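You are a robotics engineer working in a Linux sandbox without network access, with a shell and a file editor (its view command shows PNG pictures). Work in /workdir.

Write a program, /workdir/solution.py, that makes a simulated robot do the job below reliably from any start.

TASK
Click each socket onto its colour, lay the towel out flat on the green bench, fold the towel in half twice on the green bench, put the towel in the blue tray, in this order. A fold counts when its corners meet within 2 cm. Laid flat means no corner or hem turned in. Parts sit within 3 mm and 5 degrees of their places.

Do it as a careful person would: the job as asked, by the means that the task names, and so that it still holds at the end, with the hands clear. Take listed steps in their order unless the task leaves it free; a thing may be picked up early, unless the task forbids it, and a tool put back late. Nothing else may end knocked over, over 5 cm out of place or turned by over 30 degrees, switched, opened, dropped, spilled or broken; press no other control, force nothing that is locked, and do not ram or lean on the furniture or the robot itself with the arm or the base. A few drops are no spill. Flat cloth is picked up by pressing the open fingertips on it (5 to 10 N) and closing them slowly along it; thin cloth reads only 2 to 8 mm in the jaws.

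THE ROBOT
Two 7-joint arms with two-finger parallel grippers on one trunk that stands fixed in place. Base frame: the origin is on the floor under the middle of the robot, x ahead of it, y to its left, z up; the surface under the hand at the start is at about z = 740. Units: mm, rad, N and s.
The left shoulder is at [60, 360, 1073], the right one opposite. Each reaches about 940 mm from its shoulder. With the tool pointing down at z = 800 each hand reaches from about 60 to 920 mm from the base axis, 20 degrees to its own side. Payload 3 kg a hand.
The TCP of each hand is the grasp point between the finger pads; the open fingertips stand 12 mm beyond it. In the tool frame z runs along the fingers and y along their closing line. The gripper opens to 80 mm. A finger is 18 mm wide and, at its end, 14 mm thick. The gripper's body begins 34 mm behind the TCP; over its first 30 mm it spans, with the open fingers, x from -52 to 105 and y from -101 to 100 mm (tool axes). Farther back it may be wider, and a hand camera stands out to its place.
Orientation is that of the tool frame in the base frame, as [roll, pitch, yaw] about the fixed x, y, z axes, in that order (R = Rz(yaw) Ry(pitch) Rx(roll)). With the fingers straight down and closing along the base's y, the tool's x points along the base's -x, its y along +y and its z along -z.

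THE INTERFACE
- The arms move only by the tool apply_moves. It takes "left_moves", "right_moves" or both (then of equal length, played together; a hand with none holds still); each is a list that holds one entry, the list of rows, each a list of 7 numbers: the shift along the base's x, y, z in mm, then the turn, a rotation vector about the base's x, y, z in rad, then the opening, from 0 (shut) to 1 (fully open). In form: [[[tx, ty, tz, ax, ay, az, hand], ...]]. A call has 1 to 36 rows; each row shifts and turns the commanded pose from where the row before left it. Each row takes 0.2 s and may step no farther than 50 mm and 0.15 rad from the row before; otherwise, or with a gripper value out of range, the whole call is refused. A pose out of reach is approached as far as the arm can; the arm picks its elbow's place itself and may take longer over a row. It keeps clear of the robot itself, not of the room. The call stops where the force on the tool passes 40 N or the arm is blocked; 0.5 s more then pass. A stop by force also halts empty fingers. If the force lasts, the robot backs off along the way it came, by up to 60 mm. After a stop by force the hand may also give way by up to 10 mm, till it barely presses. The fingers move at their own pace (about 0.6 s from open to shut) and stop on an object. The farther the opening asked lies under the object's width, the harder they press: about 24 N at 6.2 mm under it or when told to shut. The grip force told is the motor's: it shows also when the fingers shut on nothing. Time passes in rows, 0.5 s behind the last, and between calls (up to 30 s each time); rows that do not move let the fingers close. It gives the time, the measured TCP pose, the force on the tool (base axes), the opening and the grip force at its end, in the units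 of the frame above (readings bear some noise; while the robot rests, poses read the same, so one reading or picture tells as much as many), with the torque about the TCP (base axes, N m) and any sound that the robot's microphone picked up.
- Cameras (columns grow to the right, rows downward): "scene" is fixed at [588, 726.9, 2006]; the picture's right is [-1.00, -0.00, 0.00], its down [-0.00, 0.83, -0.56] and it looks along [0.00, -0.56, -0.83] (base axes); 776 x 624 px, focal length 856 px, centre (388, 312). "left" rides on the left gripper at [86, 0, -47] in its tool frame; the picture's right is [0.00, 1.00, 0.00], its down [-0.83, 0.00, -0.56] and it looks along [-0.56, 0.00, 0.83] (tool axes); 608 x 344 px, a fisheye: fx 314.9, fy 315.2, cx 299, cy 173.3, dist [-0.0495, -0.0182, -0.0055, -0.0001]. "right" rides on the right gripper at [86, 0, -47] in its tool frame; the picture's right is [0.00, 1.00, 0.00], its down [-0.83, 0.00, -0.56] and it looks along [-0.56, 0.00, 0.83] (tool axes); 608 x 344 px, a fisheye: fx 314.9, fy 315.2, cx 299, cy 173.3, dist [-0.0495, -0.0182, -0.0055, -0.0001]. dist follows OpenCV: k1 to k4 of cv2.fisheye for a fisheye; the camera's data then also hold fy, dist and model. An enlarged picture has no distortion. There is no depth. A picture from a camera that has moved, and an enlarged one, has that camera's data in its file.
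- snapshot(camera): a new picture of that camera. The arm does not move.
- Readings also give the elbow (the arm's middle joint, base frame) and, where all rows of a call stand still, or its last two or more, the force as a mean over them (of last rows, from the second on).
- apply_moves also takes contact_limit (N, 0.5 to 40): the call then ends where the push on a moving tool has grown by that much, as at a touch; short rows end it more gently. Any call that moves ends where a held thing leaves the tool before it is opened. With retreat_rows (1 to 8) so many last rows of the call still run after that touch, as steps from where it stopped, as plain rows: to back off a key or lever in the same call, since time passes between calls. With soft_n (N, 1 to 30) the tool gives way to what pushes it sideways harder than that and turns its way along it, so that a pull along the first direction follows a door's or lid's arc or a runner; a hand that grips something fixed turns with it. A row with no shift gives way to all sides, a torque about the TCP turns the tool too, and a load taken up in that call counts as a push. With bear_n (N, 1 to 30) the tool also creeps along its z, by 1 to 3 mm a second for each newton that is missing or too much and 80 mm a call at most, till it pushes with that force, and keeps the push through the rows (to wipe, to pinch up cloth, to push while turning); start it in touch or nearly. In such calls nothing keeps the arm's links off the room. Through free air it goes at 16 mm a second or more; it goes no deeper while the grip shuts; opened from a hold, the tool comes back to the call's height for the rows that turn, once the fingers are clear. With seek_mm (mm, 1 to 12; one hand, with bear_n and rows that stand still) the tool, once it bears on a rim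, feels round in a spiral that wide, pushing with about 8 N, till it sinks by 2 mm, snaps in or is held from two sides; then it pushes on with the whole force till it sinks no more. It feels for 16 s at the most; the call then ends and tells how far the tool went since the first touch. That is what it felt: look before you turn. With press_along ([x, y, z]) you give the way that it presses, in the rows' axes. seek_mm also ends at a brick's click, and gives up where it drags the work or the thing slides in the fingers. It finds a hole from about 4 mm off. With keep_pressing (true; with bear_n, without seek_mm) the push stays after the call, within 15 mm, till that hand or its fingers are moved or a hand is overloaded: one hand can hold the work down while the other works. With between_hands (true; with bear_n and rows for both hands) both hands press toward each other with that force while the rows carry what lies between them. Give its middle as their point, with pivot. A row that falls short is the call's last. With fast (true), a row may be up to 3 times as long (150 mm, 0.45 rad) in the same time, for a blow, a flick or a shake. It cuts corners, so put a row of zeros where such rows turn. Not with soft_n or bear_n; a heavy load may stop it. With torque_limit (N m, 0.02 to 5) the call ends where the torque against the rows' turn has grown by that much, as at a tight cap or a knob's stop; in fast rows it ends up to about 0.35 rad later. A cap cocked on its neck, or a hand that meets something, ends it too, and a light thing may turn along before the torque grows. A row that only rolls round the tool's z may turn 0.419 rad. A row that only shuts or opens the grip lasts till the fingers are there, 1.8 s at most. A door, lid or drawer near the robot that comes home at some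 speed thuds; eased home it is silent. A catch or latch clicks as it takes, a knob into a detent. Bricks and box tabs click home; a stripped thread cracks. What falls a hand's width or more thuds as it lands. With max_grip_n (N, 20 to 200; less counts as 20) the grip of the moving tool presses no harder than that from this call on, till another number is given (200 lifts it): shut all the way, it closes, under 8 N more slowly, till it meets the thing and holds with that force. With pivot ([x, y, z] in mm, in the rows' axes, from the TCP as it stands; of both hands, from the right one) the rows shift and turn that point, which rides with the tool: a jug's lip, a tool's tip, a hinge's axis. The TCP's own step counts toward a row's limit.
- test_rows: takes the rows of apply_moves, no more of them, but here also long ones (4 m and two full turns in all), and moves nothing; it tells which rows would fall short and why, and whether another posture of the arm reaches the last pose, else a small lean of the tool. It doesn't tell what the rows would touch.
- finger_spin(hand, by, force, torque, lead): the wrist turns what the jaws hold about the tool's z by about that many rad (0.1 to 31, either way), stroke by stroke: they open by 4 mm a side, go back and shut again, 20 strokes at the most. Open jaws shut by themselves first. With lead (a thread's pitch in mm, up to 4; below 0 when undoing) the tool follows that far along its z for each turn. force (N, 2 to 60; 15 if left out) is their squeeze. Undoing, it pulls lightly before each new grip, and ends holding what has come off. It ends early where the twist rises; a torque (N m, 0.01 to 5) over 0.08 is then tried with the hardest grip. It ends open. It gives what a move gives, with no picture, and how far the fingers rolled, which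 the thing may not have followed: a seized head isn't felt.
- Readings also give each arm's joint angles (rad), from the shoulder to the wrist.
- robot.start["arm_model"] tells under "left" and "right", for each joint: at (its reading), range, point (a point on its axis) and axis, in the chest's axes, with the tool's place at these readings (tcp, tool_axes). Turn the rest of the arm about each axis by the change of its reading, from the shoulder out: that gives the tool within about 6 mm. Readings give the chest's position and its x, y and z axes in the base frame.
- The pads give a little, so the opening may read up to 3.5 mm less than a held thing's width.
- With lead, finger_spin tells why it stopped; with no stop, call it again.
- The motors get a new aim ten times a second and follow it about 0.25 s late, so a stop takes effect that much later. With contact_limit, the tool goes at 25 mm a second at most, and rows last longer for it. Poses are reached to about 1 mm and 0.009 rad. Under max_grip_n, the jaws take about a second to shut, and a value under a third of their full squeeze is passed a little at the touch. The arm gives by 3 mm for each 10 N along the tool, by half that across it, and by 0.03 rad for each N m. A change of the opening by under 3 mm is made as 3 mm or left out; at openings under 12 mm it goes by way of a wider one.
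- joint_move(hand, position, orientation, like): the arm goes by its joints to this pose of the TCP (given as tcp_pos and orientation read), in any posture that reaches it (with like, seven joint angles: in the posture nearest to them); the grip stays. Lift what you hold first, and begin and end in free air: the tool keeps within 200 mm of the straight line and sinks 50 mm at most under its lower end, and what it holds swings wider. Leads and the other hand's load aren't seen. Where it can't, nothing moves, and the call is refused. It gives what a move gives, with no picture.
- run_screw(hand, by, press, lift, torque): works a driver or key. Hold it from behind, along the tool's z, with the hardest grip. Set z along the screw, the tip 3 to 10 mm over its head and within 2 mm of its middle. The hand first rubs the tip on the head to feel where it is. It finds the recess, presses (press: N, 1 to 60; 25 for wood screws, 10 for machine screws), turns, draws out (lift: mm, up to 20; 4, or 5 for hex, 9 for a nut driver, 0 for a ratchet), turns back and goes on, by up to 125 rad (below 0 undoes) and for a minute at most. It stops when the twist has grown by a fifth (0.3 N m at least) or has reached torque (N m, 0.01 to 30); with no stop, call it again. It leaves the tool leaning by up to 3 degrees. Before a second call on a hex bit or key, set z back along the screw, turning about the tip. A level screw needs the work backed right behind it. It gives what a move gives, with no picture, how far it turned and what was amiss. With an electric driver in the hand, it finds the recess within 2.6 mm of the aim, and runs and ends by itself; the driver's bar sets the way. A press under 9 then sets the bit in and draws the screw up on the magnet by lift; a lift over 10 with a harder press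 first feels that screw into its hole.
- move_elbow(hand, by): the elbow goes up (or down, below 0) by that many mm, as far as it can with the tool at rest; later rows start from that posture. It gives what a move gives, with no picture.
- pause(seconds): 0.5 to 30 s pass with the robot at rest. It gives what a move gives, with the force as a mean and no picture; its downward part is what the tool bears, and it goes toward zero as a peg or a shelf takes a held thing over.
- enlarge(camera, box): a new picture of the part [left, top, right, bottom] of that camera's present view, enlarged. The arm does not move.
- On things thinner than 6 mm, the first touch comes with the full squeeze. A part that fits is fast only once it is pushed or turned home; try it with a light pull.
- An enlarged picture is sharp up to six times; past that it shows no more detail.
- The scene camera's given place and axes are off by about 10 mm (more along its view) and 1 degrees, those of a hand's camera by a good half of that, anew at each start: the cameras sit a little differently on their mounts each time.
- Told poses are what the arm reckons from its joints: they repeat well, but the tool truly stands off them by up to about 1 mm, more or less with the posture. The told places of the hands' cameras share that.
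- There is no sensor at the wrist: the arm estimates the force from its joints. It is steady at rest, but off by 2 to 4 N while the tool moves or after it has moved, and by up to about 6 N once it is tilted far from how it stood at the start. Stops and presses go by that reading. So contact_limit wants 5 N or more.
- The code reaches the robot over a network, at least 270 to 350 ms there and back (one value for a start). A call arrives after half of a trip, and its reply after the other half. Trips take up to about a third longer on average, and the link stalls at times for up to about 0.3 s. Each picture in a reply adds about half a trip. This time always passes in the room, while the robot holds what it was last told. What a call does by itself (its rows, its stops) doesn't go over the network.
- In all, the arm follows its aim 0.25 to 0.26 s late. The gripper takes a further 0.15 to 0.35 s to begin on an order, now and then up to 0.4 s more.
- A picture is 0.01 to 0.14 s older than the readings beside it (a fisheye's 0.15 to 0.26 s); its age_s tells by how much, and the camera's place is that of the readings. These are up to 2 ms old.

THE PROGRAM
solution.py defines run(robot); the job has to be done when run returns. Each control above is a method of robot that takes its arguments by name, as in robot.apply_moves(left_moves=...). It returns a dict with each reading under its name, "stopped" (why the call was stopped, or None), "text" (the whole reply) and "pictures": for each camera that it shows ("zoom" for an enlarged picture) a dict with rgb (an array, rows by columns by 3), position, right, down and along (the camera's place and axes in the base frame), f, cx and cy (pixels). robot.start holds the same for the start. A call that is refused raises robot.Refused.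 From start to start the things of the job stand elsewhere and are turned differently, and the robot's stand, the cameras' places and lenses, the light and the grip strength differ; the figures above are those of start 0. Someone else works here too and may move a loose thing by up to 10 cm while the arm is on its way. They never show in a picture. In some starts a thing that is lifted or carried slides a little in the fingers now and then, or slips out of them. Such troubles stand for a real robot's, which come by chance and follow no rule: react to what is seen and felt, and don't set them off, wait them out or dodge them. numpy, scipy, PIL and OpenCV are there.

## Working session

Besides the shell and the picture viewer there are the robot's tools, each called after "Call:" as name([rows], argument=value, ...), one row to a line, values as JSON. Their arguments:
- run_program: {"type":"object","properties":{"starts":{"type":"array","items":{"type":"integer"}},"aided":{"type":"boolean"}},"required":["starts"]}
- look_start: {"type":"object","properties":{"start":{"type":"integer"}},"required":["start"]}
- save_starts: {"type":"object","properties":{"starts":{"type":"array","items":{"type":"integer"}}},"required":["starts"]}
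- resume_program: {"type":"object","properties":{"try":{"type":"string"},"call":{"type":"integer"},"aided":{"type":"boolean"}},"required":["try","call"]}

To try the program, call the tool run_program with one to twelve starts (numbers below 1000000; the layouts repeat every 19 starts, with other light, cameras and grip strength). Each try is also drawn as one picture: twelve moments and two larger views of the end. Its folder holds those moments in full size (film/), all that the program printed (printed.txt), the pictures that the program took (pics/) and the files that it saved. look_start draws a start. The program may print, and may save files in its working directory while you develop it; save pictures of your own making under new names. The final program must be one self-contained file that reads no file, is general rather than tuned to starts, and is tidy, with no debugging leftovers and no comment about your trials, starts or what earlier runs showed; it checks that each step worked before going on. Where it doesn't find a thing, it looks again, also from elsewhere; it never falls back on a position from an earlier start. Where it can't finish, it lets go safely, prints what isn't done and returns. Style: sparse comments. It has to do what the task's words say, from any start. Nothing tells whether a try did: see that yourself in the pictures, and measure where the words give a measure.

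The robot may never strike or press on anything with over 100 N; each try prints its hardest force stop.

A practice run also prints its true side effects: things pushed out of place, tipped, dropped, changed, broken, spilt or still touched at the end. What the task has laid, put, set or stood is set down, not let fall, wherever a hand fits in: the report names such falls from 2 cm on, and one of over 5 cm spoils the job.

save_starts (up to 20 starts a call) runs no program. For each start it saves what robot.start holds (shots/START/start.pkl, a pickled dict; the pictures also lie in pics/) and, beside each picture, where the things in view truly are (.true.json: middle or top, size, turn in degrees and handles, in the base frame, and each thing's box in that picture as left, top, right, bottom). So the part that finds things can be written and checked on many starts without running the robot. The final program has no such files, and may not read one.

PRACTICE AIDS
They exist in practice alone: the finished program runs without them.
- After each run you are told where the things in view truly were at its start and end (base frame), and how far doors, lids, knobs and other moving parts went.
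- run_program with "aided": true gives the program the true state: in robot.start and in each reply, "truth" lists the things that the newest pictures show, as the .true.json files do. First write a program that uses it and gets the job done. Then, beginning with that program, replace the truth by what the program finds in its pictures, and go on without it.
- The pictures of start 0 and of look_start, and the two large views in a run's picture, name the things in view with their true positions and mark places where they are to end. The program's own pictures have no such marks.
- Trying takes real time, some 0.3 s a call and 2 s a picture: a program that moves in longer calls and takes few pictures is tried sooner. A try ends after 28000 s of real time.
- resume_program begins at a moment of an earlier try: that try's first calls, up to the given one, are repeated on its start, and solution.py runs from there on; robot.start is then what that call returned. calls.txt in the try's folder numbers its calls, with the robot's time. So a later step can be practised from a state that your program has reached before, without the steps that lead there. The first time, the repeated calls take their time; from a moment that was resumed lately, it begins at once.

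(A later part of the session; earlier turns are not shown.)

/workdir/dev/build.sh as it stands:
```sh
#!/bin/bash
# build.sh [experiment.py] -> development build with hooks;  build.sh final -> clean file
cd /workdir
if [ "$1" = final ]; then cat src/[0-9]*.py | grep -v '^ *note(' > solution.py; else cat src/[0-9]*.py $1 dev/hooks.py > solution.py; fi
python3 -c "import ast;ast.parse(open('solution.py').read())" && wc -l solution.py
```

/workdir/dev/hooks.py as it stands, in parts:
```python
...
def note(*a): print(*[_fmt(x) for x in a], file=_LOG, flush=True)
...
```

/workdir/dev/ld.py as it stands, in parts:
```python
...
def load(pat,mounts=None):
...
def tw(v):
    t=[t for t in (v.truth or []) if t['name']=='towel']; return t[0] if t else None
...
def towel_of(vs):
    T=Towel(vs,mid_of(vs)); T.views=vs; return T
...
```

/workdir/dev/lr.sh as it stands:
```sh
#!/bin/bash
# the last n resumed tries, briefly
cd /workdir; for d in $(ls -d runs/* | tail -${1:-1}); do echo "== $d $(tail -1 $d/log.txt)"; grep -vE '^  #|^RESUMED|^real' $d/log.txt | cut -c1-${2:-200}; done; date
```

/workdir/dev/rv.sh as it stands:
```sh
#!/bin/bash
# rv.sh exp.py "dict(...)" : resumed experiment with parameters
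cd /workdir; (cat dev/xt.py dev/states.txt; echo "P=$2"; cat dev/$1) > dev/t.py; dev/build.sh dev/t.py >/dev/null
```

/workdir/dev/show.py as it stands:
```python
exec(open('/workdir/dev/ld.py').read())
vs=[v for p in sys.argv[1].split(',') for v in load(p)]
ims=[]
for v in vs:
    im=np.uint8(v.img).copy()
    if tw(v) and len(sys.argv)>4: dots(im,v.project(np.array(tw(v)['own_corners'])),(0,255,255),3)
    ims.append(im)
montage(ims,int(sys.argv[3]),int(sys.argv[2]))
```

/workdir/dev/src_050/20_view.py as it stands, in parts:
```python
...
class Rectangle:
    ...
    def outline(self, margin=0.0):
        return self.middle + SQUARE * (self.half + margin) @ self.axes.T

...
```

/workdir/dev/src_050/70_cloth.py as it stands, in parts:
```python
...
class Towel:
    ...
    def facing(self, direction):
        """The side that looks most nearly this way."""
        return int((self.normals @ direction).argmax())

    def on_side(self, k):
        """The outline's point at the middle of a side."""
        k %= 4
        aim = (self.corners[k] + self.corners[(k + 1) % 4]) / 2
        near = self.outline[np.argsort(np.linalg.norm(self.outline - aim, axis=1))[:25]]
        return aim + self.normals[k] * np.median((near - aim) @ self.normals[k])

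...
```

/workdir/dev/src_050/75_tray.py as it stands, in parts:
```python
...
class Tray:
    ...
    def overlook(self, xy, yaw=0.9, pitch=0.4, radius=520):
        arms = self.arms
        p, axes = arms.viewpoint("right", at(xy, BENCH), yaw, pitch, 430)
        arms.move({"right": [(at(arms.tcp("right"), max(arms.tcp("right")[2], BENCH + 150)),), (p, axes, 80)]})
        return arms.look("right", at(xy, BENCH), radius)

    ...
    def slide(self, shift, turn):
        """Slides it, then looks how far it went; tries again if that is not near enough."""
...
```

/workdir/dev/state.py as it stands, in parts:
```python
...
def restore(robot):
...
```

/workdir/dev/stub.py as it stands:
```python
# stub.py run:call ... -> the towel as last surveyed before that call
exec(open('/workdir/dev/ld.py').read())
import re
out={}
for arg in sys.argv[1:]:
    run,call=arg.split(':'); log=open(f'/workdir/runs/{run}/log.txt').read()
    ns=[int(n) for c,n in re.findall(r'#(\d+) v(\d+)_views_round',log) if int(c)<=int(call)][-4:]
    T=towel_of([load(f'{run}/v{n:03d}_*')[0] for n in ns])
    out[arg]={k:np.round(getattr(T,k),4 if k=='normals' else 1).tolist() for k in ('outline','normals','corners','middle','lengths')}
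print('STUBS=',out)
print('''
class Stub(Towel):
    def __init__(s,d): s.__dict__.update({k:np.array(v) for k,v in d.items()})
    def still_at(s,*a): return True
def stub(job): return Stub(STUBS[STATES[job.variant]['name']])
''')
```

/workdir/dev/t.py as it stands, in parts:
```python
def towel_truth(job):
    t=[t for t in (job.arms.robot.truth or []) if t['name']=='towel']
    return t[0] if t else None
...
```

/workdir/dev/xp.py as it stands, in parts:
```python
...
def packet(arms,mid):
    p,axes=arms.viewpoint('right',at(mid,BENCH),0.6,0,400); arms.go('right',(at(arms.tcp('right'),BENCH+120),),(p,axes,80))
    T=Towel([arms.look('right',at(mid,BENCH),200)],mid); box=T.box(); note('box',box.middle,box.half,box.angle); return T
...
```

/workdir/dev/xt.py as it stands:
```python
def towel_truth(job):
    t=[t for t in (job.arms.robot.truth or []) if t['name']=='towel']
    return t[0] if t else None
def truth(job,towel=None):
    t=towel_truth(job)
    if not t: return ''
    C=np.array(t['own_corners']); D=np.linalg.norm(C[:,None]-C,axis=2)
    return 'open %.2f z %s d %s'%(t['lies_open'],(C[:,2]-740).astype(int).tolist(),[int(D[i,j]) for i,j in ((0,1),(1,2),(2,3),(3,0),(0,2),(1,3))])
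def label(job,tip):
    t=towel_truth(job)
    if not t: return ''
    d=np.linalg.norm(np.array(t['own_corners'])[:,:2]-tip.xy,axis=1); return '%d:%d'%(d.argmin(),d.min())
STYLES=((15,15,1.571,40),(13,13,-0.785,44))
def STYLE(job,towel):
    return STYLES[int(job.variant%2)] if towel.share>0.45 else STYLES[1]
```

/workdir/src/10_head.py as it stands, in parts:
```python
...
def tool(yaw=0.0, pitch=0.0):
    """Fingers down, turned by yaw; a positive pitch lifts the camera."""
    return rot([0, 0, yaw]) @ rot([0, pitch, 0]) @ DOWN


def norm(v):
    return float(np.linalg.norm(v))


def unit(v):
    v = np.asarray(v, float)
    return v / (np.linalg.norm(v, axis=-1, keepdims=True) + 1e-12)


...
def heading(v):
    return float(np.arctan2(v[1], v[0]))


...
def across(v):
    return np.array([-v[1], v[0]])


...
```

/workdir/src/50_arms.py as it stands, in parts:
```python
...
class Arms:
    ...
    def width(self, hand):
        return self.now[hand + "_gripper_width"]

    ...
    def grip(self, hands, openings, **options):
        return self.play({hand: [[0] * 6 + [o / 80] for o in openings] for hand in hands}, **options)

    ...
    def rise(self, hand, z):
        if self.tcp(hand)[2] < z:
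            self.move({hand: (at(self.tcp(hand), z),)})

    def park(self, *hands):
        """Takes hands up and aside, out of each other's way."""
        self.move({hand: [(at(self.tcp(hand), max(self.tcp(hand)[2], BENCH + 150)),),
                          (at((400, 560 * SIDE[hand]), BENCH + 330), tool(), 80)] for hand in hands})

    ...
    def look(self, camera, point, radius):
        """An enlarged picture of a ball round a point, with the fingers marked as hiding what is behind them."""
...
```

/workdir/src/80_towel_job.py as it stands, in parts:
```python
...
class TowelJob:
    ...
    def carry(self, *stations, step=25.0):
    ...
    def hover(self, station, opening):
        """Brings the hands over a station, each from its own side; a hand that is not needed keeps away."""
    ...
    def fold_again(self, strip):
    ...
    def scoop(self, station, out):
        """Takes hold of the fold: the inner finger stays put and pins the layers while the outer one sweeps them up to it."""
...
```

```bash
cd /workdir; sed -n '/## fold 2/,$p' runs/057_start405/log.txt | cut -c1-190 | head -90; python3 dev/show.py '057_start405/v096*,057_start405/v097*,057_start405/v098*,057_start405/v100*,057_start405/v104*,057_start405/v105*,057_start405/v106*,057_start405/v108*,057_start405/v109*' 480 3
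```

```text
## fold 2
  #334 t=626 16  (l [569.4,-91.6,815.2] (-1 -1 -1) 52.10 0) (r [473.3,-227.8,815.9] (-1 -1 -1) 52.10 0)   | stops so far: 1, the hardest at 40 N
  #335 v094_genexpr left
  #336 v095_genexpr right
  #337 t=629 2  (r [473.7,-228.3,766.1] (-2 0 -1) 56.00 0)   | stops so far: 1, the hardest at 40 N
  #338 t=630 3 {'contact_limit': 9} (r [474.4,-227.5,756.5] (-2 0 0) 56.00 0)   | stops so far: 1, the hardest at 40 N
  #339 t=635 11 {'bear_n': 7} (r [474.7,-227.2,754.6] (-5 -1 18) 4.20 21)   | stops so far: 1, the hardest at 40 N
pinched (4.20)
  #340 t=637 5  (r [479.5,-220.4,811.7] (-1 0 -2) 4.00 21)   | stops so far: 1, the hardest at 40 N
  #341 t=639 5  (l [569.2,-91.8,761.7] (-1 -1 0) 76.00 0)   | stops so far: 1, the hardest at 40 N
  #342 v096_take_both_layers left
v096_take_both_layers
  #343 t=649 13  (l [569.1,-91.6,762.0] (-1 -1 1) 6.70 12)   | stops so far: 1, the hardest at 40 N
  #344 v097_take_both_layers left
arch 6.70 60 v097_take_both_layers
  #345 t=655 25  (l [271.3,52.6,880.1] (-1 -5 1) 6.30 11) (r [267.8,-115.7,880.8] (-1 4 -1) 4.00 21)   | stops so far: 1, the hardest at 40 N
  #346 v098_fold_again scene
hangs (6.30 4.00) v098_fold_again open 0.06 z [-44, -42, -36, -23] d [4, 21, 47, 32, 23, 31]
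  #347 t=661 25  (l [643.8,-140.4,767.0] (-2 -3 1) 6.30 12) (r [512.8,-246.8,767.7] (0 1 0) 4.00 21)   | stops so far: 1, the hardest at 40 N
  #348 t=663 1  (l [644.0,-139.2,766.4] (-2 -2 -1) 30.20 0) (r [512.6,-248.0,766.2] (-1 0 0) 30.00 0)   | stops so far: 1, the hardest at 40 N
  #349 t=664 5  (l [659.6,-158.5,812.1] (-2 -1 -1) 30.20 0) (r [528.5,-266.7,811.2] (-1 -1 -2) 30.00 0)   | stops so far: 1, the hardest at 40 N
  #350 t=666 3  (l [698.0,-126.7,848.9] (-2 0 1) 30.20 0) (r [489.9,-298.2,850.2] (-1 0 -2) 30.00 0)   | stops so far: 1, the hardest at 40 N
  #351 t=668 7  (l [678.8,-29.6,1107.1] (0 -1 -1) 80.00 0) (r [418.5,-323.2,1106.3] (-1 0 -1) 79.60 0)   | stops so far: 1, the hardest at 40 N
  #352 v099_views_round left
  #353 v100_views_round right
  #354 t=672 12  (l [416.8,-16.9,1106.4] (0 -1 -1) 80.00 0) (r [679.8,-306.6,1106.8] (-2 -2 -1) 79.60 0)   | stops so far: 1, the hardest at 40 N
  #355 v101_views_round left
  #356 v102_views_round right
STATE 0.25 open 0.27 z [1, 3, 4, 1] d [4, 7, 18, 24, 10, 23] [187.7,183.2,189.4,186.1] [7.8,5.3,7.3,1.7] [0.46,1.2,0.95,1.58] [5.8,32.2,21.6,28.0]
  #357 t=677 14  (l [400.1,560.5,1069.6] (-1 -1 1) 80.00 0)   | stops so far: 1, the hardest at 40 N
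  #358 t=681 15  (r [548.0,-570.9,1085.5] (-2 0 -1) 79.60 0)   | stops so far: 1, the hardest at 40 N
  #359 v103_overlook right
tray [563.0,-552.3] 0.00 0.80
## tow
  #360 t=686 13  (l [400.5,559.3,1069.8] (-1 -2 1) 56.00 0) (r [576.5,-190.3,815.8] (-2 0 -1) 55.70 0)   | stops so far: 1, the hardest at 40 N
  #361 v104_genexpr right
  #362 t=687 2  (r [577.2,-189.3,765.5] (-2 -1 -2) 55.70 0)   | stops so far: 1, the hardest at 40 N
  #363 t=689 3 {'contact_limit': 9} (r [576.5,-189.6,755.8] (-2 -1 1) 55.70 0)   | stops so far: 1, the hardest at 40 N
  #364 t=694 18 {'bear_n': 9} (r [561.9,-171.1,755.5] (2 -4 8) 14.40 26)   | stops so far: 1, the hardest at 40 N
  #365 v105_scoop scene
spine 14.40 56 v105_scoop open 0.23 z [1, 3, 4, 1] d [4, 8, 16, 24, 10, 23]
  #366 t=701 26  (r [561.3,-596.4,763.6] (-2 0 -1) 12.70 22)   | stops so far: 1, the hardest at 40 N
  #367 t=702 1  (r [561.3,-596.3,762.6] (-3 0 -1) 29.80 0)   | stops so far: 1, the hardest at 40 N
  #368 t=704 3  (r [560.5,-595.9,860.4] (-2 0 -1) 29.80 0)   | stops so far: 1, the hardest at 40 N
  #369 t=706 7  (r [359.1,-616.4,1011.0] (-2 0 0) 80.00 0)   | stops so far: 1, the hardest at 40 N
  #370 v106_overlook right
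  #371 t=712 19  (r [720.7,-697.3,1011.1] (-2 -1 -2) 80.00 0)   | stops so far: 1, the hardest at 40 N
  #372 v107_overlook right
IN TRAY 0.25 open 0.26 z [7, 8, 9, 5] d [1, 25, 24, 7, 26, 6] [194.3,184.8,181.8,182.5] [6.4,2.9,2.7,2.6] [1.03,1.01,1.56,1.02] -13.05
  #373 t=716 11  (r [656.6,-444.4,832.5] (-3 -1 -1) 80.00 0)   | stops so far: 1, the hardest at 40 N
  #374 v108_near_views right
  #375 t=725 36  (r [646.6,-429.3,870.1] (-3 0 -2) 80.00 0)   | stops so far: 1, the hardest at 40 N
  #376 t=726 1  (r [646.4,-429.9,832.9] (-3 0 -3) 80.00 0)   | stops so far: 1, the hardest at 40 N
  #377 v109_near_views right
  #378 t=728 2  (r [646.0,-430.1,890.4] (-2 0 -2) 80.00 0)   | stops so far: 1, the hardest at 40 N
  #379 t=729 2  (l [399.7,560.2,1070.1] (-1 1 0) 80.00 0)   | stops so far: 1, the hardest at 40 N
  #380 t=734 22  (r [547.9,-570.7,1085.4] (-2 -1 -2) 80.00 0)   | stops so far: 1, the hardest at 40 N
  #381 v110_overlook right
tray [563.0,-552.3] 0.00 0.66
  #382 t=739 12  (r [562.8,-681.0,794.3] (-3 0 -1) 25.60 0)   | stops so far: 1, the hardest at 40 N
  #383 t=741 7 {'contact_limit': 9} (r [562.4,-679.9,764.7] (-2 0 -2) 25.60 0)   | stops so far: 1, the hardest at 40 N
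  #384 t=743 3  (r [562.6,-679.8,764.4] (-2 0 -1) 2.90 28)   | stops so far: 1, the hardest at 40 N
wall 2.90
  #385 t=746 10  (r [477.3,-567.2,764.7] (-2 -1 -1) 2.90 28)   | stops so far: 1, the hardest at 40 N
  #386 t=747 1  (r [477.5,-567.2,764.9] (-2 -1 -2) 25.80 0)   | stops so far: 1, the hardest at 40 N
  #387 t=748 3  (r [477.7,-567.3,869.6] (-2 0 -3) 25.80 0)   | stops so far: 1, the hardest at 40 N
  #388 t=752 11  (r [467.7,-458.3,1085.4] (-3 -1 -1) 80.00 0)   | stops so far: 1, the hardest at 40 N
  #389 v111_overlook right
tray [481.0,-439.3] -3.00 0.64
  #390 t=756 joint_move {'hand': 'right', 'position': [467.7, -458.3, 1085.4], 'orientation': [-3.14, -0.4, -2.241], 'like': [-0.23659299421176497, -0.2621794917510137, 0.0, 2.288, 0.0, 1.11
straightened right [0.86,-0.42,-0.85,2.29,-0.6,1.48,-0.64] [-0.38,-0.29,0.26,2.32,-0.28,1.31,-0.93] 24.83
  #391 t=759 11  (l [401.3,560.1,1070.2] (0 -2 0) 80.00 0) (r [400.5,-560.1,1069.5] (-2 0 -1) 80.00 0)   | stops so far: 1, the hardest at 40 N
  #392 v112_run scene
END open 0.26 z [7, 8, 9, 5] d [1, 24, 23, 7, 26, 6]
real time 973.05
```

View /workdir/dev/v.png

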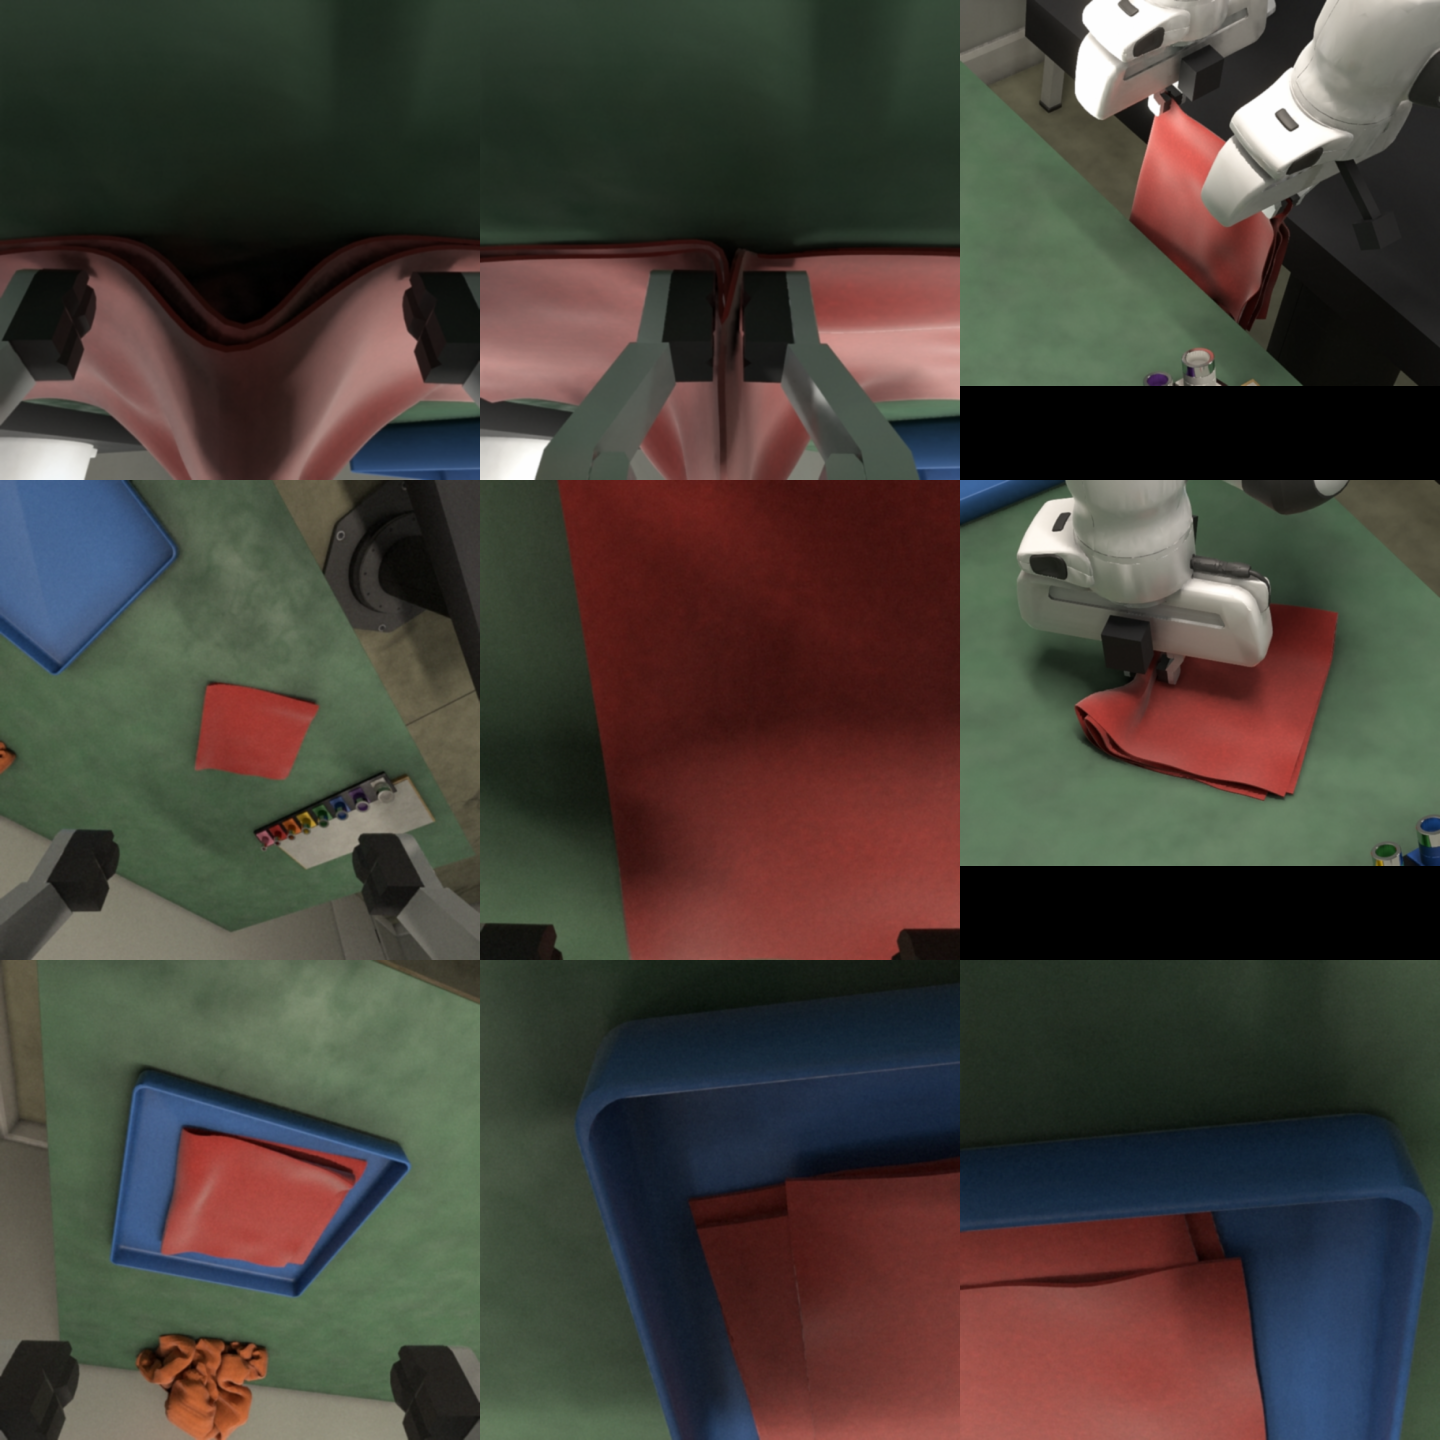

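```bash
cd /workdir; cat > dev/pk2.py <<'E'
exec(open('/workdir/dev/ld.py').read())
import re
def one(run,n):
    return load(f'{run}/v{n:03d}_*')[0]
def corners(run,n): return np.array(tw(one(run,n))['own_corners'])
for d in sorted(glob.glob('/workdir/runs/'+sys.argv[1])):
    run=os.path.basename(d); L=open(d+'/log.txt').read().split('\n')
    last=0; flat=None; st=None
    for i,l in enumerate(L):
        m=re.search(r' v(\d+)_',l)
        if m and l.startswith('  #'): last=int(m.group(1))
        if l.startswith('## fold 1'): flat=last; st=None
        if l.startswith('## fold 2'):
            C0=corners(run,flat); C=corners(run,last); B=np.argsort(C0[:,0])[:2]; T=np.argsort(C0[:,0])[2:]
            B=B[np.argsort(C[B,0])]; T=T[np.argsort(C[T,0])]; st=1; pin=[]; order=[T[0],B[0],B[1],T[1]]
            w=unit(C[B[1],:2]-C[B[0],:2]); out=''
            def al(C): return '(%3d %3d)'%(-(C[T[0],:2]-C[B[0],:2])@w,(C[T[1],:2]-C[B[1],:2])@w)
            out+=' strip '+al(C)+' len %d'%norm(C[B[1]]-C[B[0]]); len0=norm(C[B[1]]-C[B[0]])
        if st==1 and 'take_both' in l and l.startswith('  #'):
            C=corners(run,last); out+=' | '+al(C)+' %d'%(norm(C[B[1]]-C[B[0]])-len0)
        if l.startswith('pinched') and st: pin.append(l[8:])
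        if l.startswith('arch') and st: pin.append(l[:13])
        if l.startswith('hangs') and st==1:
            z=corners(run,last)[order,2]; out+=' hang (%3d %3d)'%(z[1]-z[0],z[2]-z[3])
        if l.startswith('STATE') and st==1:
            st=None; C=corners(run,last)[order]; u=C[:,:2]@-SECOND_LAY
            print(run[9:],out,'bench (%3d %3d) %d'%(u[0]-u[1],u[3]-u[2],u[1]-u[2]),*pin)
E
python3 dev/pk2.py '057_*'
```

```text
380  strip (  1  12) len 352 | (  1  15) -27 | (  0  15) -70 hang ( -9   8) bench ( -2   7) 16 (3.40) arch 6.10 60 
381  strip ( -1  -4) len 372 | (  0  -4) -26 | ( -1  -3) -72 hang (-10  -7) bench ( -5 -11) 3 (3.80) arch 5.30 68 
383  strip (-11  -1) len 371 | (-11   0) -21 | (-10  -1) -69 hang (-15  -4) bench ( -9  -9) 0 (6.00) arch 5.00 60 
393  strip ( -2  -3) len 370 | ( -2  -3) -22 | ( -1  -3) -61 hang (-16  -8) bench (-10  -7) 0 (5.70) arch 5.10 60 
393  strip ( -1  -8) len 369 | (  0  -6) -44 | ( -2  -7) -93 hang (-11 -18) bench ( -3 -18) 0 (3.00) (3.50) arch 4.90 60 
396  strip (  0  -5) len 371 | ( -1  -5) -26 | ( -1  -3) -70 hang ( -7  -7) bench ( -2 -17) 4 (4.20) arch 4.80 60 
398  strip ( -1  -3) len 373 | ( -5  -2) -25 | ( -7  -9) -61 hang (-21 -22) bench (-18 -28) 0 (3.10) (12.10) arch 4.70 60 
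398  strip (  0   1) len 368 bench (  2   0) 305 (3.10) (2.70) (3.10)
405  strip (  0  -5) len 369 | (  1  -4) -17 | (  0  -5) -52 hang ( -6 -21) bench ( -3 -20) 1 (4.20) arch 6.70 60 
410  strip (  0  -1) len 373 | (  0  -2) -35 | (  0  -1) -73 hang ( -7  -5) bench ( -2 -16) 2 (3.10) (3.10) (5.20) arch 6.10 60 
413  strip (  0  -3) len 367 | (  1  -4) -24 | ( -1 -11) -64 hang ( -9 -25) bench ( -6 -26) -4 (3.80) arch 4.90 60 
413  strip ( -5  -2) len 374 | ( -3  -4) -22 | ( -4  -4) -41 hang ( -8 -11) bench ( -4 -10) 4 (3.50) arch 4.60 60 
```

```bash
cd /workdir; cat > dev/x26.py <<'E'
import os
HARD_CAP=2000
ORDER=None
def layers(job,tag,point=None):
    arms=job.arms
    v=arms.look('scene',at(arms.tcp('right'),770) if point is None else point,200)
    t=towel_truth(job)
    if not t: return note(tag,'no truth')
    C=np.array(t['own_corners'])[ORDER]; D=np.linalg.norm(C[:,None]-C,axis=2)
    r=np.linalg.norm(C-arms.tcp('right'),axis=1)
    note(tag,v.name,'L4-L3 %d L1-L2 %d L3-L2 %d max %d'%(r[0]-r[1],r[3]-r[2],r[1]-r[2],D.max()),'z',(C[:,2]-740).astype(int).tolist(),'w',arms.width('right'))
def uv(job,tag,out):
    C=np.array(towel_truth(job)['own_corners'])[ORDER]; D=np.linalg.norm(C[:,None]-C,axis=2); Q=C[:,:2]-C[1:3,:2].mean(0)
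    note(tag,'u',(Q@-out).round().astype(int).tolist(),'v',(Q@across(out)).round().astype(int).tolist(),'z',(C[:,2]-740).astype(int).tolist(),'max %d'%D.max())
def set_order(job):
    global ORDER
    job.arms.look('scene',at(job.middle,745),250); C=np.array(towel_truth(job)['own_corners']); i=np.argsort(C[:,0])
    a,b=i[:2][np.argsort(-C[i[:2],2])],i[2:][np.argsort(-C[i[2:],2])]
    ORDER=[a[0],a[1],b[1],b[0]]; note('ORDER',ORDER)
def tow2(job,packet,P):
    global SCOOP
    arms,place=job.arms,job.tray.place; SCOOP=P['W']
    k=packet.facing(SECOND_LAY); out=packet.normals[k]
    axes = rot(at(0.04 * across(out), 0)) @ tool(heading(out) + np.pi / 2)
    station = {"right": (at(packet.on_side(k) - (SCOOP / 2 - P.get('o',5)) * out + P.get('along',0)*across(out), TOUCH), axes)}
    job.hover(station,SCOOP); job.scoop(station,out); layers(job,'scooped'); arms.look('right',arms.tcp('right'),60)
    into = min(np.r_[place.axes.T, -place.axes.T], key=lambda axis: axis[1])
    p = arms.tcp("right"); tail=p[:2]-90*out; goals=[p+at(a*out,h) for a,h in P['lift']]+[at(place.middle + a * into, TOUCH + h) for a,h in P['path']]
    for n,q in enumerate(goals):
        stations=[]
        for r in np.linspace(p, q, int(norm(q - p) / 20) + 2)[1:]:
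            if n>=len(P['lift']): tail = r[:2] + 90 * unit(tail - r[:2])
            else: tail=r[:2]-90*out
            stations.append({"right": (r, tool(heading(r[:2] - tail) + np.pi / 2))})
        p=q; job.carry(*stations)
        if n in P.get('looks',range(99)): layers(job,'at %d'%n)
    arms.grip(["right"], [30]); arms.rise("right", BENCH + 120)
    job.tray.overlook(place.middle, 0.3, -0.2, 200); uv(job,'TRAY',into)
def run(robot):
    arms,job=restore(robot); note('VARIANT',P,os.getcwd())
    global ORDER
    if P.get('strip'):
        set_order(job); packet=job.fold_again(stub(job)); uv(job,'BENCH',SECOND_LAY); arms.park('left')
    else: packet=stub(job); ORDER=P['order']; job.arms.look('scene',at(job.middle,745),250); uv(job,'BENCH',SECOND_LAY)
    tow2(job,packet,P)
E
A="050_start408:127"; (python3 dev/state.py $A; python3 dev/stub.py $A) > dev/states.txt
dev/rv.sh x26.py "dict(strip=1,W=56,lift=[(0,12),(40,20)],path=((-260, 25), (-170, 60), (-70, 60), (20, 40), (44, 14)))"
```

```text
(no output)
```

Call:
resume_program(try="050_start408", call=127, aided=true)

```text
start 408: the program ran to its end; ended at 413 s after 55 calls; force stops 0; side effects: towel tray was pushed out of place; picture: runs/058_start408/film.png
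truly, at the start (base frame, mm): socket rail middle [515.0, 162.0, 763.0], turned -90.0 degrees; banded socket middle [601.0, 255.0, 768.0], turned -66.0 degrees; banded socket middle [554.0, 277.0, 768.0], turned -36.0 degrees; banded socket middle [400.0, 320.0, 756.0], turned -65.0 degrees; banded socket middle [564.0, 229.0, 768.0], turned 78.0 degrees; banded socket middle [351.0, 224.0, 768.0], turned -71.0 degrees; banded socket middle [345.0, 343.0, 752.0], turned 11.0 degrees; banded socket middle [349.0, 269.0, 768.0], turned -40.0 degrees; banded socket middle [439.0, 229.0, 768.0], turned 147.0 degrees; towel middle [526.0, -78.0, 761.0], its own corners [[551.0, -105.0, 741.0], [603.0, -1.0, 745.0], [491.0, -9.0, 741.0], [490.0, -201.0, 741.0]], 22% lying open; green bench top [720.0, -110.0, 740.0], turned -90.0 degrees; towel tray top [498.0, -428.0, 744.0], turned -95.0 degrees; socket board middle [515.0, 220.0, 746.0], turned -90.0 degrees; blue tray middle [498.0, -428.0, 755.0], turned -95.0 degrees
truly, at the end (base frame, mm): socket rail middle [515.0, 162.0, 763.0], turned -90.0 degrees; banded socket middle [601.0, 255.0, 768.0], turned -66.0 degrees; banded socket middle [554.0, 277.0, 768.0], turned -36.0 degrees; banded socket middle [400.0, 320.0, 756.0], turned -65.0 degrees; banded socket middle [564.0, 229.0, 768.0], turned 78.0 degrees; banded socket middle [351.0, 224.0, 768.0], turned -71.0 degrees; banded socket middle [345.0, 343.0, 752.0], turned 11.0 degrees; banded socket middle [349.0, 269.0, 768.0], turned -40.0 degrees; banded socket middle [439.0, 229.0, 768.0], turned 147.0 degrees; towel middle [563.0, -505.0, 748.0], its own corners [[654.0, -414.0, 745.0], [656.0, -433.0, 749.0], [652.0, -414.0, 751.0], [651.0, -414.0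, 747.0]], 26% lying open; green bench top [720.0, -110.0, 740.0], turned -90.0 degrees; towel tray top [560.0, -519.0, 744.0], turned -90.0 degrees; blue tray middle [560.0, -519.0, 755.0], turned -90.0 degrees
```

```bash
cd /workdir; dev/lr.sh
```

```text
== runs/058_start408 real time 208.33
VARIANT {'strip': 1, 'W': 56, 'lift': [(0, 12), (40, 20)], 'path': ((-260, 25), (-170, 60), (-70, 60), (20, 40), (44, 14))} /workdir/runs/058_start408
ORDER (1 2 3 0)
## fold 2
pinched (6.60)
v004_take_both_layers
arch 6.30 64 v005_take_both_layers
hangs (5.90 6.30) v006_fold_again open 0.06 z [-21, -12, -24, -21] d [46, 22, 24, 5, 27, 44]
STATE 0.25 open 0.27 z [1, 5, 5, 1] d [5, 8, 4, 10, 12, 9] [190.6,185.2,185.5,186.0] [5.1,5.8,2.7,4.5] [0.77,0.82,1.43,1.64] [6.8,7.1,21.6,30.5]
BENCH u (-7 1 -1 -10) v (5 1 -1 3) z (5 5 1 1) max 12
spine 14.70 56 v011_scoop open 0.23 z [1, 5, 6, 1] d [4, 11, 5, 10, 11, 11]
scooped v012_layers L4-L3 -4 L1-L2 -4 L3-L2 0 max 11 z (5 6 1 1) w 14.70
at 0 v014_layers L4-L3 -7 L1-L2 -5 L3-L2 0 max 12 z (5 6 1 1) w 12.60
at 1 v015_layers L4-L3 -13 L1-L2 -4 L3-L2 0 max 17 z (6 7 1 1) w 11.90
at 2 v016_layers L4-L3 -13 L1-L2 -5 L3-L2 0 max 17 z (6 7 1 1) w 11.90
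at 3 v017_layers L4-L3 -11 L1-L2 -2 L3-L2 -1 max 17 z (6 7 1 1) w 11.90
at 4 v018_layers L4-L3 -12 L1-L2 -3 L3-L2 0 max 18 z (5 3 1 1) w 11.90
at 5 v019_layers L4-L3 -12 L1-L2 2 L3-L2 -1 max 20 z (9 11 7 5) w 11.90
at 6 v020_layers L4-L3 -13 L1-L2 1 L3-L2 -1 max 20 z (9 11 7 5) w 11.90
TRAY u (-19 0 0 0) v (4 0 0 2) z (9 11 7 5) max 19
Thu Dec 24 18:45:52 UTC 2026
```

```bash
cd /workdir; head -3 runs/058_start408/calls.txt; tail -3 runs/058_start408/calls.txt; grep -n "#" runs/058_start408/log.txt | cut -c1-110 | sed -n 20,45p; grep -n "class Rectangle" -A25 src/20_view.py
```

```text
1 1.9 s apply_moves
2 2.3 s enlarge
3 2.8 s enlarge
180 409.1 s apply_moves
181 412.0 s apply_moves
182 412.3 s enlarge
27:  #19 t=362 5  (l [655.8,-126.3,811.1] (-1 2 -1) 30.40 0) (r [527.7,-229.8,810.7] (1 1 -2) 30.40 0)  
28:  #20 t=364 3  (l [694.3,-94.5,850.4] (-2 0 0) 30.40 0) (r [489.1,-261.3,850.3] (1 1 -2) 30.40 0)  
29:  #21 t=366 7  (l [678.9,1.7,1106.3] (0 1 -2) 80.10 0) (r [417.2,-290.2,1105.6] (1 1 -2) 79.40 0)  
30:  #22 v007_views_round left
31:  #23 v008_views_round right
32:  #24 t=371 12  (l [418.9,15.2,1106.5] (1 0 -1) 80.10 0) (r [678.6,-274.4,1106.2] (1 2 -1) 79.40 0)  
33:  #25 v009_views_round left
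34:  #26 v010_views_round right
37:  #27 t=376 14  (l [398.8,559.3,1070.0] (0 -2 -1) 80.10 0)  
38:  #28 t=381 20  (l [401.0,561.3,1070.0] (0 0 -2) 56.00 0) (r [578.1,-163.5,815.3] (2 2 -1) 55.60 0)  
39:  #29 t=383 2  (r [577.6,-162.8,766.0] (0 2 0) 55.60 0)  
40:  #30 t=384 3 {'contact_limit': 9} (r [577.9,-163.4,755.7] (2 1 0) 55.60 0)  
41:  #31 t=389 18 {'bear_n': 9} (r [567.9,-143.6,754.8] (3 -2 8) 14.70 26)  
42:  #32 v011_scoop scene
44:  #33 v012_layers scene
46:  #34 v013_tow2 right
47:  #35 t=392 1  (r [565.4,-142.2,761.8] (2 2 -1) 12.60 28)  
48:  #36 v014_layers scene
50:  #37 t=394 3  (r [587.5,-178.6,775.3] (1 1 -1) 11.90 27)  
51:  #38 v015_layers scene
53:  #39 t=396 5  (r [560.1,-258.4,778.2] (0 1 -2) 11.90 27)  
54:  #40 v016_layers scene
56:  #41 t=399 5  (r [559.8,-349.1,814.4] (2 2 -2) 11.90 27)  
57:  #42 v017_layers scene
59:  #43 t=402 6  (r [560.3,-449.8,813.9] (1 1 -2) 11.90 28)  
60:  #44 v018_layers scene
147:class Rectangle:
148-    def __init__(self, middle, angle, half):
149-        self.middle, self.angle, self.half = np.array(middle, float), angle, np.array(half, float)
150-        self.axes = np.column_stack([way(angle), across(way(angle))])
151-
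152-    def outline(self, margin=0.0):
153-        return self.middle + SQUARE * (self.half + margin) @ self.axes.T
154-
155-    def rim(self, z):
156-        corners = self.outline()
157-        return np.array([at(xy, z) for xy in np.linspace(corners, np.roll(corners, 1, 0), 50).reshape(-1, 2)])
158-
159-    def outside(self, xy):
160-        """How far points lie outside; negative within."""
161-        return (np.abs((np.asarray(xy)[..., :2] - self.middle) @ self.axes) - self.half).max(-1)
162-
163-
164-def bench_likeness(rgb):
165-    hue, sat, val = hue_sat_val(rgb)
166-    return ramp(np.abs(hue - 128), 55, 42) * ramp(sat, 0.12, 0.2) * ramp(val, 0.04, 0.08)
167-
168-
```

```bash
cd /workdir; cp dev/states.txt dev/states_strip.txt; cat > dev/mkst.py <<'E'
# mkst.py run view_from view_to : stub of a resumed try's survey, with the state of states_strip.txt
exec(open('/workdir/dev/ld.py').read())
run,a,b=sys.argv[1],int(sys.argv[2]),int(sys.argv[3])
T=towel_of([load(f'{run}/v{n:03d}_*')[0] for n in range(a,b+1)])
print(open('/workdir/dev/states_strip.txt').read())
print('STUBS={k:',{k:np.round(getattr(T,k),4 if k=='normals' else 1).tolist() for k in ('outline','normals','corners','middle','lengths')},'for k in STUBS}')
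E
python3 dev/mkst.py 058_start408 7 10 > dev/states.txt
python3 - <<'E'
s=open('/workdir/dev/x26.py').read()
s=s.replace("def run(robot):",'''def tow3(job,packet,P):
    global SCOOP
    arms,tray=job.arms,job.tray; SCOOP=P['W']
    k=packet.facing(SECOND_LAY); out=unit(packet.normals[k]+packet.normals[k-1]); tip=packet.outline[(packet.outline@out).argmax()]
    tip=packet.corners[k]+out*((tip-packet.corners[k])@out)
    if P.get('turn',1):
        tray.slide(np.zeros(2),np.pi/4*(-1 if tray.turned>0 else 1)-tray.place.angle)
    place=tray.place
    axes = rot(at(P.get('tilt',0.04) * across(out), 0)) @ tool(heading(out) + np.pi / 2)
    station = {"right": (at(tip - (SCOOP / 2 - P.get('o',5)) * out, TOUCH), axes)}
    job.hover(station,SCOOP); job.scoop(station,out); layers(job,'scooped'); arms.look('right',arms.tcp('right'),60)
    into = unit(min(place.outline()-place.middle, key=lambda axis: axis[1]))
    p = arms.tcp("right"); tail=p[:2]-110*out; goals=[p+at(a*out,h) for a,h in P['lift']]+[at(place.middle + a * into, TOUCH + h) for a,h in P['path']]
    for n,q in enumerate(goals):
        stations=[]
        for r in np.linspace(p, q, int(norm(q - p) / 20) + 2)[1:]:
            tail = r[:2] + 110 * unit(tail - r[:2])
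            stations.append({"right": (r, tool(heading(r[:2] - tail) + np.pi / 2))})
        p=q; job.carry(*stations)
        if n in P.get('looks',range(99)): layers(job,'at %d'%n)
    arms.grip(["right"], [30]); arms.rise("right", BENCH + 120)
    job.tray.overlook(place.middle, 0.3, -0.2, 200); uv(job,'TRAY',rot(np.pi/4*UP)[:2,:2]@into)
def run(robot):''').replace("    tow2(job,packet,P)","    (tow3 if P.get('corner') else tow2)(job,packet,P)")
open('/workdir/dev/x26.py','w').write(s)
E
dev/rv.sh x26.py "dict(order=[1,2,3,0],corner=1,W=60,lift=[(0,12),(30,25)],path=((-230, 50), (-130, 60), (0, 60), (70, 40), (105, 14)))"
```

```text
(no output)
```

Call:
resume_program(try="058_start408", call=154, aided=true)

```text
start 408: the program ran to its end; ended at 415 s after 23 calls; force stops 0; side effects: towel tray was pushed out of place; picture: runs/059_start408/film.png
truly, at the start (base frame, mm): socket rail middle [515.0, 162.0, 763.0], turned -90.0 degrees; banded socket middle [601.0, 255.0, 768.0], turned -66.0 degrees; banded socket middle [554.0, 277.0, 768.0], turned -36.0 degrees; banded socket middle [400.0, 320.0, 756.0], turned -65.0 degrees; banded socket middle [564.0, 229.0, 768.0], turned 78.0 degrees; banded socket middle [351.0, 224.0, 768.0], turned -71.0 degrees; banded socket middle [345.0, 343.0, 752.0], turned 11.0 degrees; banded socket middle [349.0, 269.0, 768.0], turned -40.0 degrees; banded socket middle [439.0, 229.0, 768.0], turned 147.0 degrees; towel middle [526.0, -78.0, 761.0], its own corners [[551.0, -105.0, 741.0], [603.0, -1.0, 745.0], [491.0, -9.0, 741.0], [490.0, -201.0, 741.0]], 22% lying open; green bench top [720.0, -110.0, 740.0], turned -90.0 degrees; towel tray top [498.0, -428.0, 744.0], turned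 -95.0 degrees; socket board middle [515.0, 220.0, 746.0], turned -90.0 degrees; blue tray middle [498.0, -428.0, 755.0], turned -95.0 degrees
truly, at the end (base frame, mm): socket rail middle [515.0, 162.0, 763.0], turned -90.0 degrees; banded socket middle [601.0, 255.0, 768.0], turned -66.0 degrees; banded socket middle [554.0, 277.0, 768.0], turned -36.0 degrees; banded socket middle [400.0, 320.0, 756.0], turned -65.0 degrees; banded socket middle [564.0, 229.0, 768.0], turned 78.0 degrees; banded socket middle [351.0, 224.0, 768.0], turned -71.0 degrees; banded socket middle [345.0, 343.0, 752.0], turned 11.0 degrees; banded socket middle [349.0, 269.0, 768.0], turned -40.0 degrees; banded socket middle [439.0, 229.0, 768.0], turned 147.0 degrees; towel middle [548.0, -98.0, 744.0], its own corners [[583.0, 18.0, 741.0], [581.0, 22.0, 745.0], [574.0, 25.0, 745.0], [574.0, 23.0, 741.0]], 26% lying open; green bench top [720.0, -110.0, 740.0], turned -90.0 degrees; towel tray top [559.0, -519.0, 744.0], turned -135.0 degrees; blue tray middle [559.0, -519.0, 755.0], turned -135.0 degrees; socket board middle [515.0, 220.0, 746.0], turned -90.0 degrees
 "solution.py", line 2119, in run
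    (tow3 if P.get('corner') else tow2)(job,packet,P)
    ~~~~~~~~~~~~~~~~~~~~~~~~~~~~~~~~~~~^^^^^^^^^^^^^^
  File "solution.py", line 2109, in tow3
    p=q; job.carry(*stations)
         ~~~~~~~~~^^^^^^^^^^^
  File "solution.py", line 1587, in carry
    raise Trouble("the towel slipped out of the fingers")
<run_path>.Trouble: the towel slipped out of the fingers
```

```bash
cd /workdir; dev/lr.sh; R=$(ls runs | tail -1); python3 dev/show.py "$R/v*" 400 4
```

```text
== runs/059_start408 real time 195.14
VARIANT {'order': [1, 2, 3, 0], 'corner': 1, 'W': 60, 'lift': [(0, 12), (30, 25)], 'path': ((-230, 50), (-130, 60), (0, 60), (70, 40), (105, 14))} /workdir/runs/059_start408
BENCH u (-7 1 -1 -10) v (5 1 -1 3) z (5 5 1 1) max 12
wall 2.80
tray [560.0,-519.0] -45.00 0.89
straightened right [1.06,-0.02,-1.28,2.03,-0.39,1.32,-0.98] [0.76,-0.01,-0.99,2.03,-0.38,1.32,-0.98] 6.60
spine 3.80 60 v003_scoop open 0.23 z [1, 5, 5, 1] d [5, 8, 4, 9, 12, 8]
scooped v004_layers L4-L3 0 L1-L2 -2 L3-L2 0 max 12 z (5 5 1 1) w 29.70
Traceback (most recent call last):
  File "solution.py", line 2160, in run
    try: _run(_Spy(robot))
         ~~~~^^^^^^^^^^^^^
  File "solution.py", line 2119, in run
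    (tow3 if P.get('corner') else tow2)(job,packet,P)
    ~~~~~~~~~~~~~~~~~~~~~~~~~~~~~~~~~~~^^^^^^^^^^^^^^
  File "solution.py", line 2109, in tow3
    p=q; job.carry(*stations)
         ~~~~~~~~~^^^^^^^^^^^
  File "solution.py", line 1587, in carry
    raise Trouble("the towel slipped out of the fingers")
<run_path>.Trouble: the towel slipped out of the fingers

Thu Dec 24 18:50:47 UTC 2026
```

View /workdir/dev/v.png

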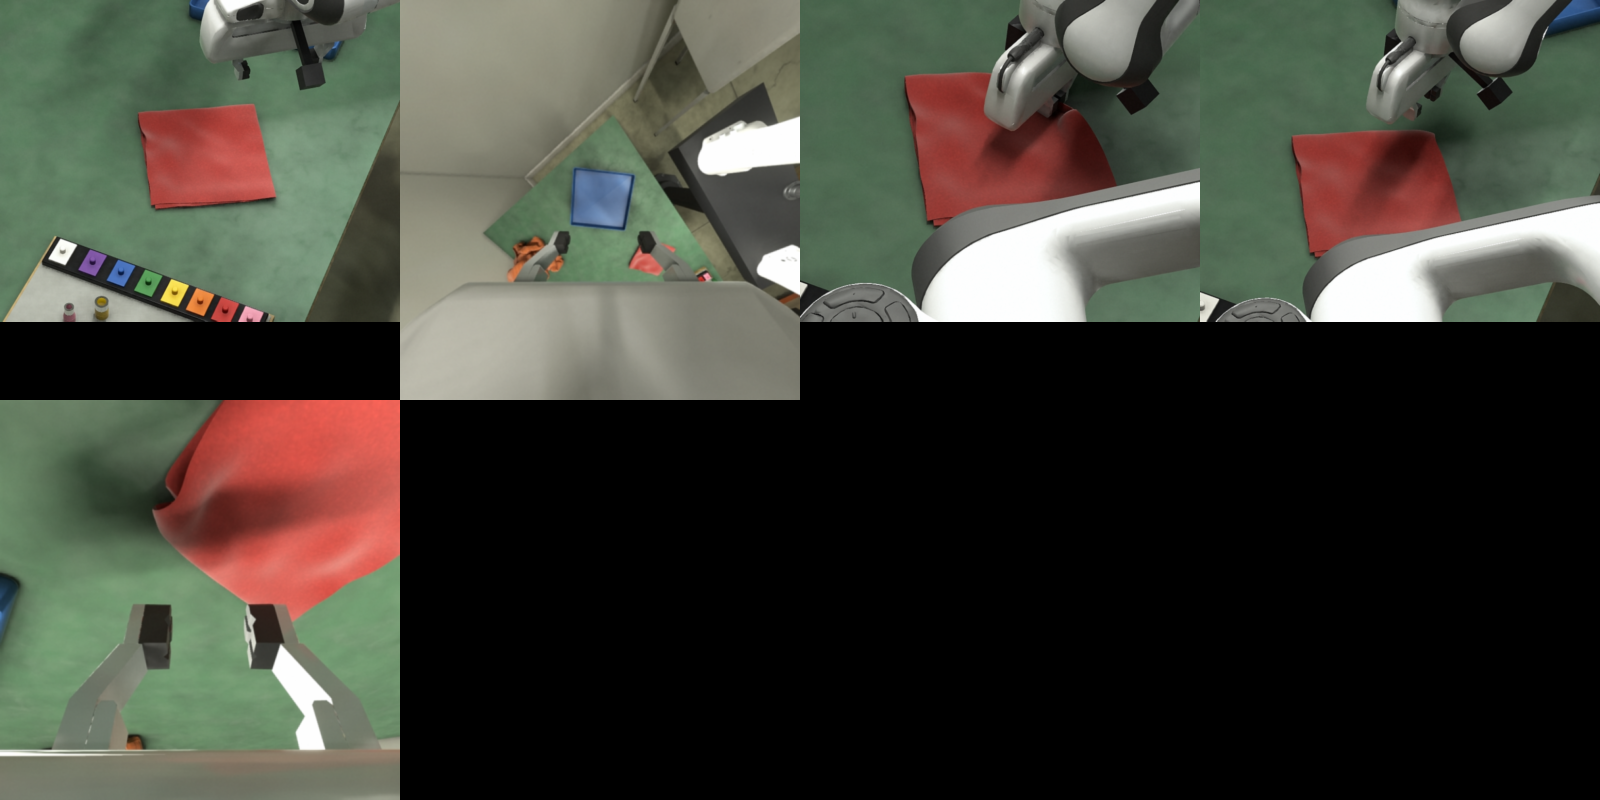

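```bash
cd /workdir; sed -i 's/^ORDER=None/ORDER=None; HELD_FOURFOLD=1.5/' dev/x26.py
dev/rv.sh x26.py "dict(order=[1,2,3,0],corner=1,W=60,lift=[(0,12),(30,25)],path=((-230, 50), (-130, 60), (0, 60), (70, 40), (105, 14)))"
```

```text
(no output)
```

Call:
resume_program(try="058_start408", call=154, aided=true)

```text
start 408: the program ran to its end; ended at 432 s after 38 calls; force stops 0; side effects: towel tray was pushed out of place; picture: runs/060_start408/film.png
truly, at the start (base frame, mm): socket rail middle [515.0, 162.0, 763.0], turned -90.0 degrees; banded socket middle [601.0, 255.0, 768.0], turned -66.0 degrees; banded socket middle [554.0, 277.0, 768.0], turned -36.0 degrees; banded socket middle [400.0, 320.0, 756.0], turned -65.0 degrees; banded socket middle [564.0, 229.0, 768.0], turned 78.0 degrees; banded socket middle [351.0, 224.0, 768.0], turned -71.0 degrees; banded socket middle [345.0, 343.0, 752.0], turned 11.0 degrees; banded socket middle [349.0, 269.0, 768.0], turned -40.0 degrees; banded socket middle [439.0, 229.0, 768.0], turned 147.0 degrees; towel middle [526.0, -78.0, 761.0], its own corners [[551.0, -105.0, 741.0], [603.0, -1.0, 745.0], [491.0, -9.0, 741.0], [490.0, -201.0, 741.0]], 22% lying open; green bench top [720.0, -110.0, 740.0], turned -90.0 degrees; towel tray top [498.0, -428.0, 744.0], turned -95.0 degrees; socket board middle [515.0, 220.0, 746.0], turned -90.0 degrees; blue tray middle [498.0, -428.0, 755.0], turned -95.0 degrees
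truly, at the end (base frame, mm): socket rail middle [515.0, 162.0, 763.0], turned -90.0 degrees; banded socket middle [601.0, 255.0, 768.0], turned -66.0 degrees; banded socket middle [554.0, 277.0, 768.0], turned -36.0 degrees; banded socket middle [400.0, 320.0, 756.0], turned -65.0 degrees; banded socket middle [564.0, 229.0, 768.0], turned 78.0 degrees; banded socket middle [351.0, 224.0, 768.0], turned -71.0 degrees; banded socket middle [345.0, 343.0, 752.0], turned 11.0 degrees; banded socket middle [349.0, 269.0, 768.0], turned -40.0 degrees; banded socket middle [439.0, 229.0, 768.0], turned 147.0 degrees; towel middle [555.0, -542.0, 748.0], its own corners [[550.0, -412.0, 745.0], [540.0, -423.0, 751.0], [534.0, -423.0, 750.0], [541.0, -412.0, 745.0]], 27% lying open; green bench top [720.0, -110.0, 740.0], turned -90.0 degrees; towel tray top [559.0, -519.0, 744.0], turned -135.0 degrees; blue tray middle [559.0, -519.0, 755.0], turned -135.0 degrees
```

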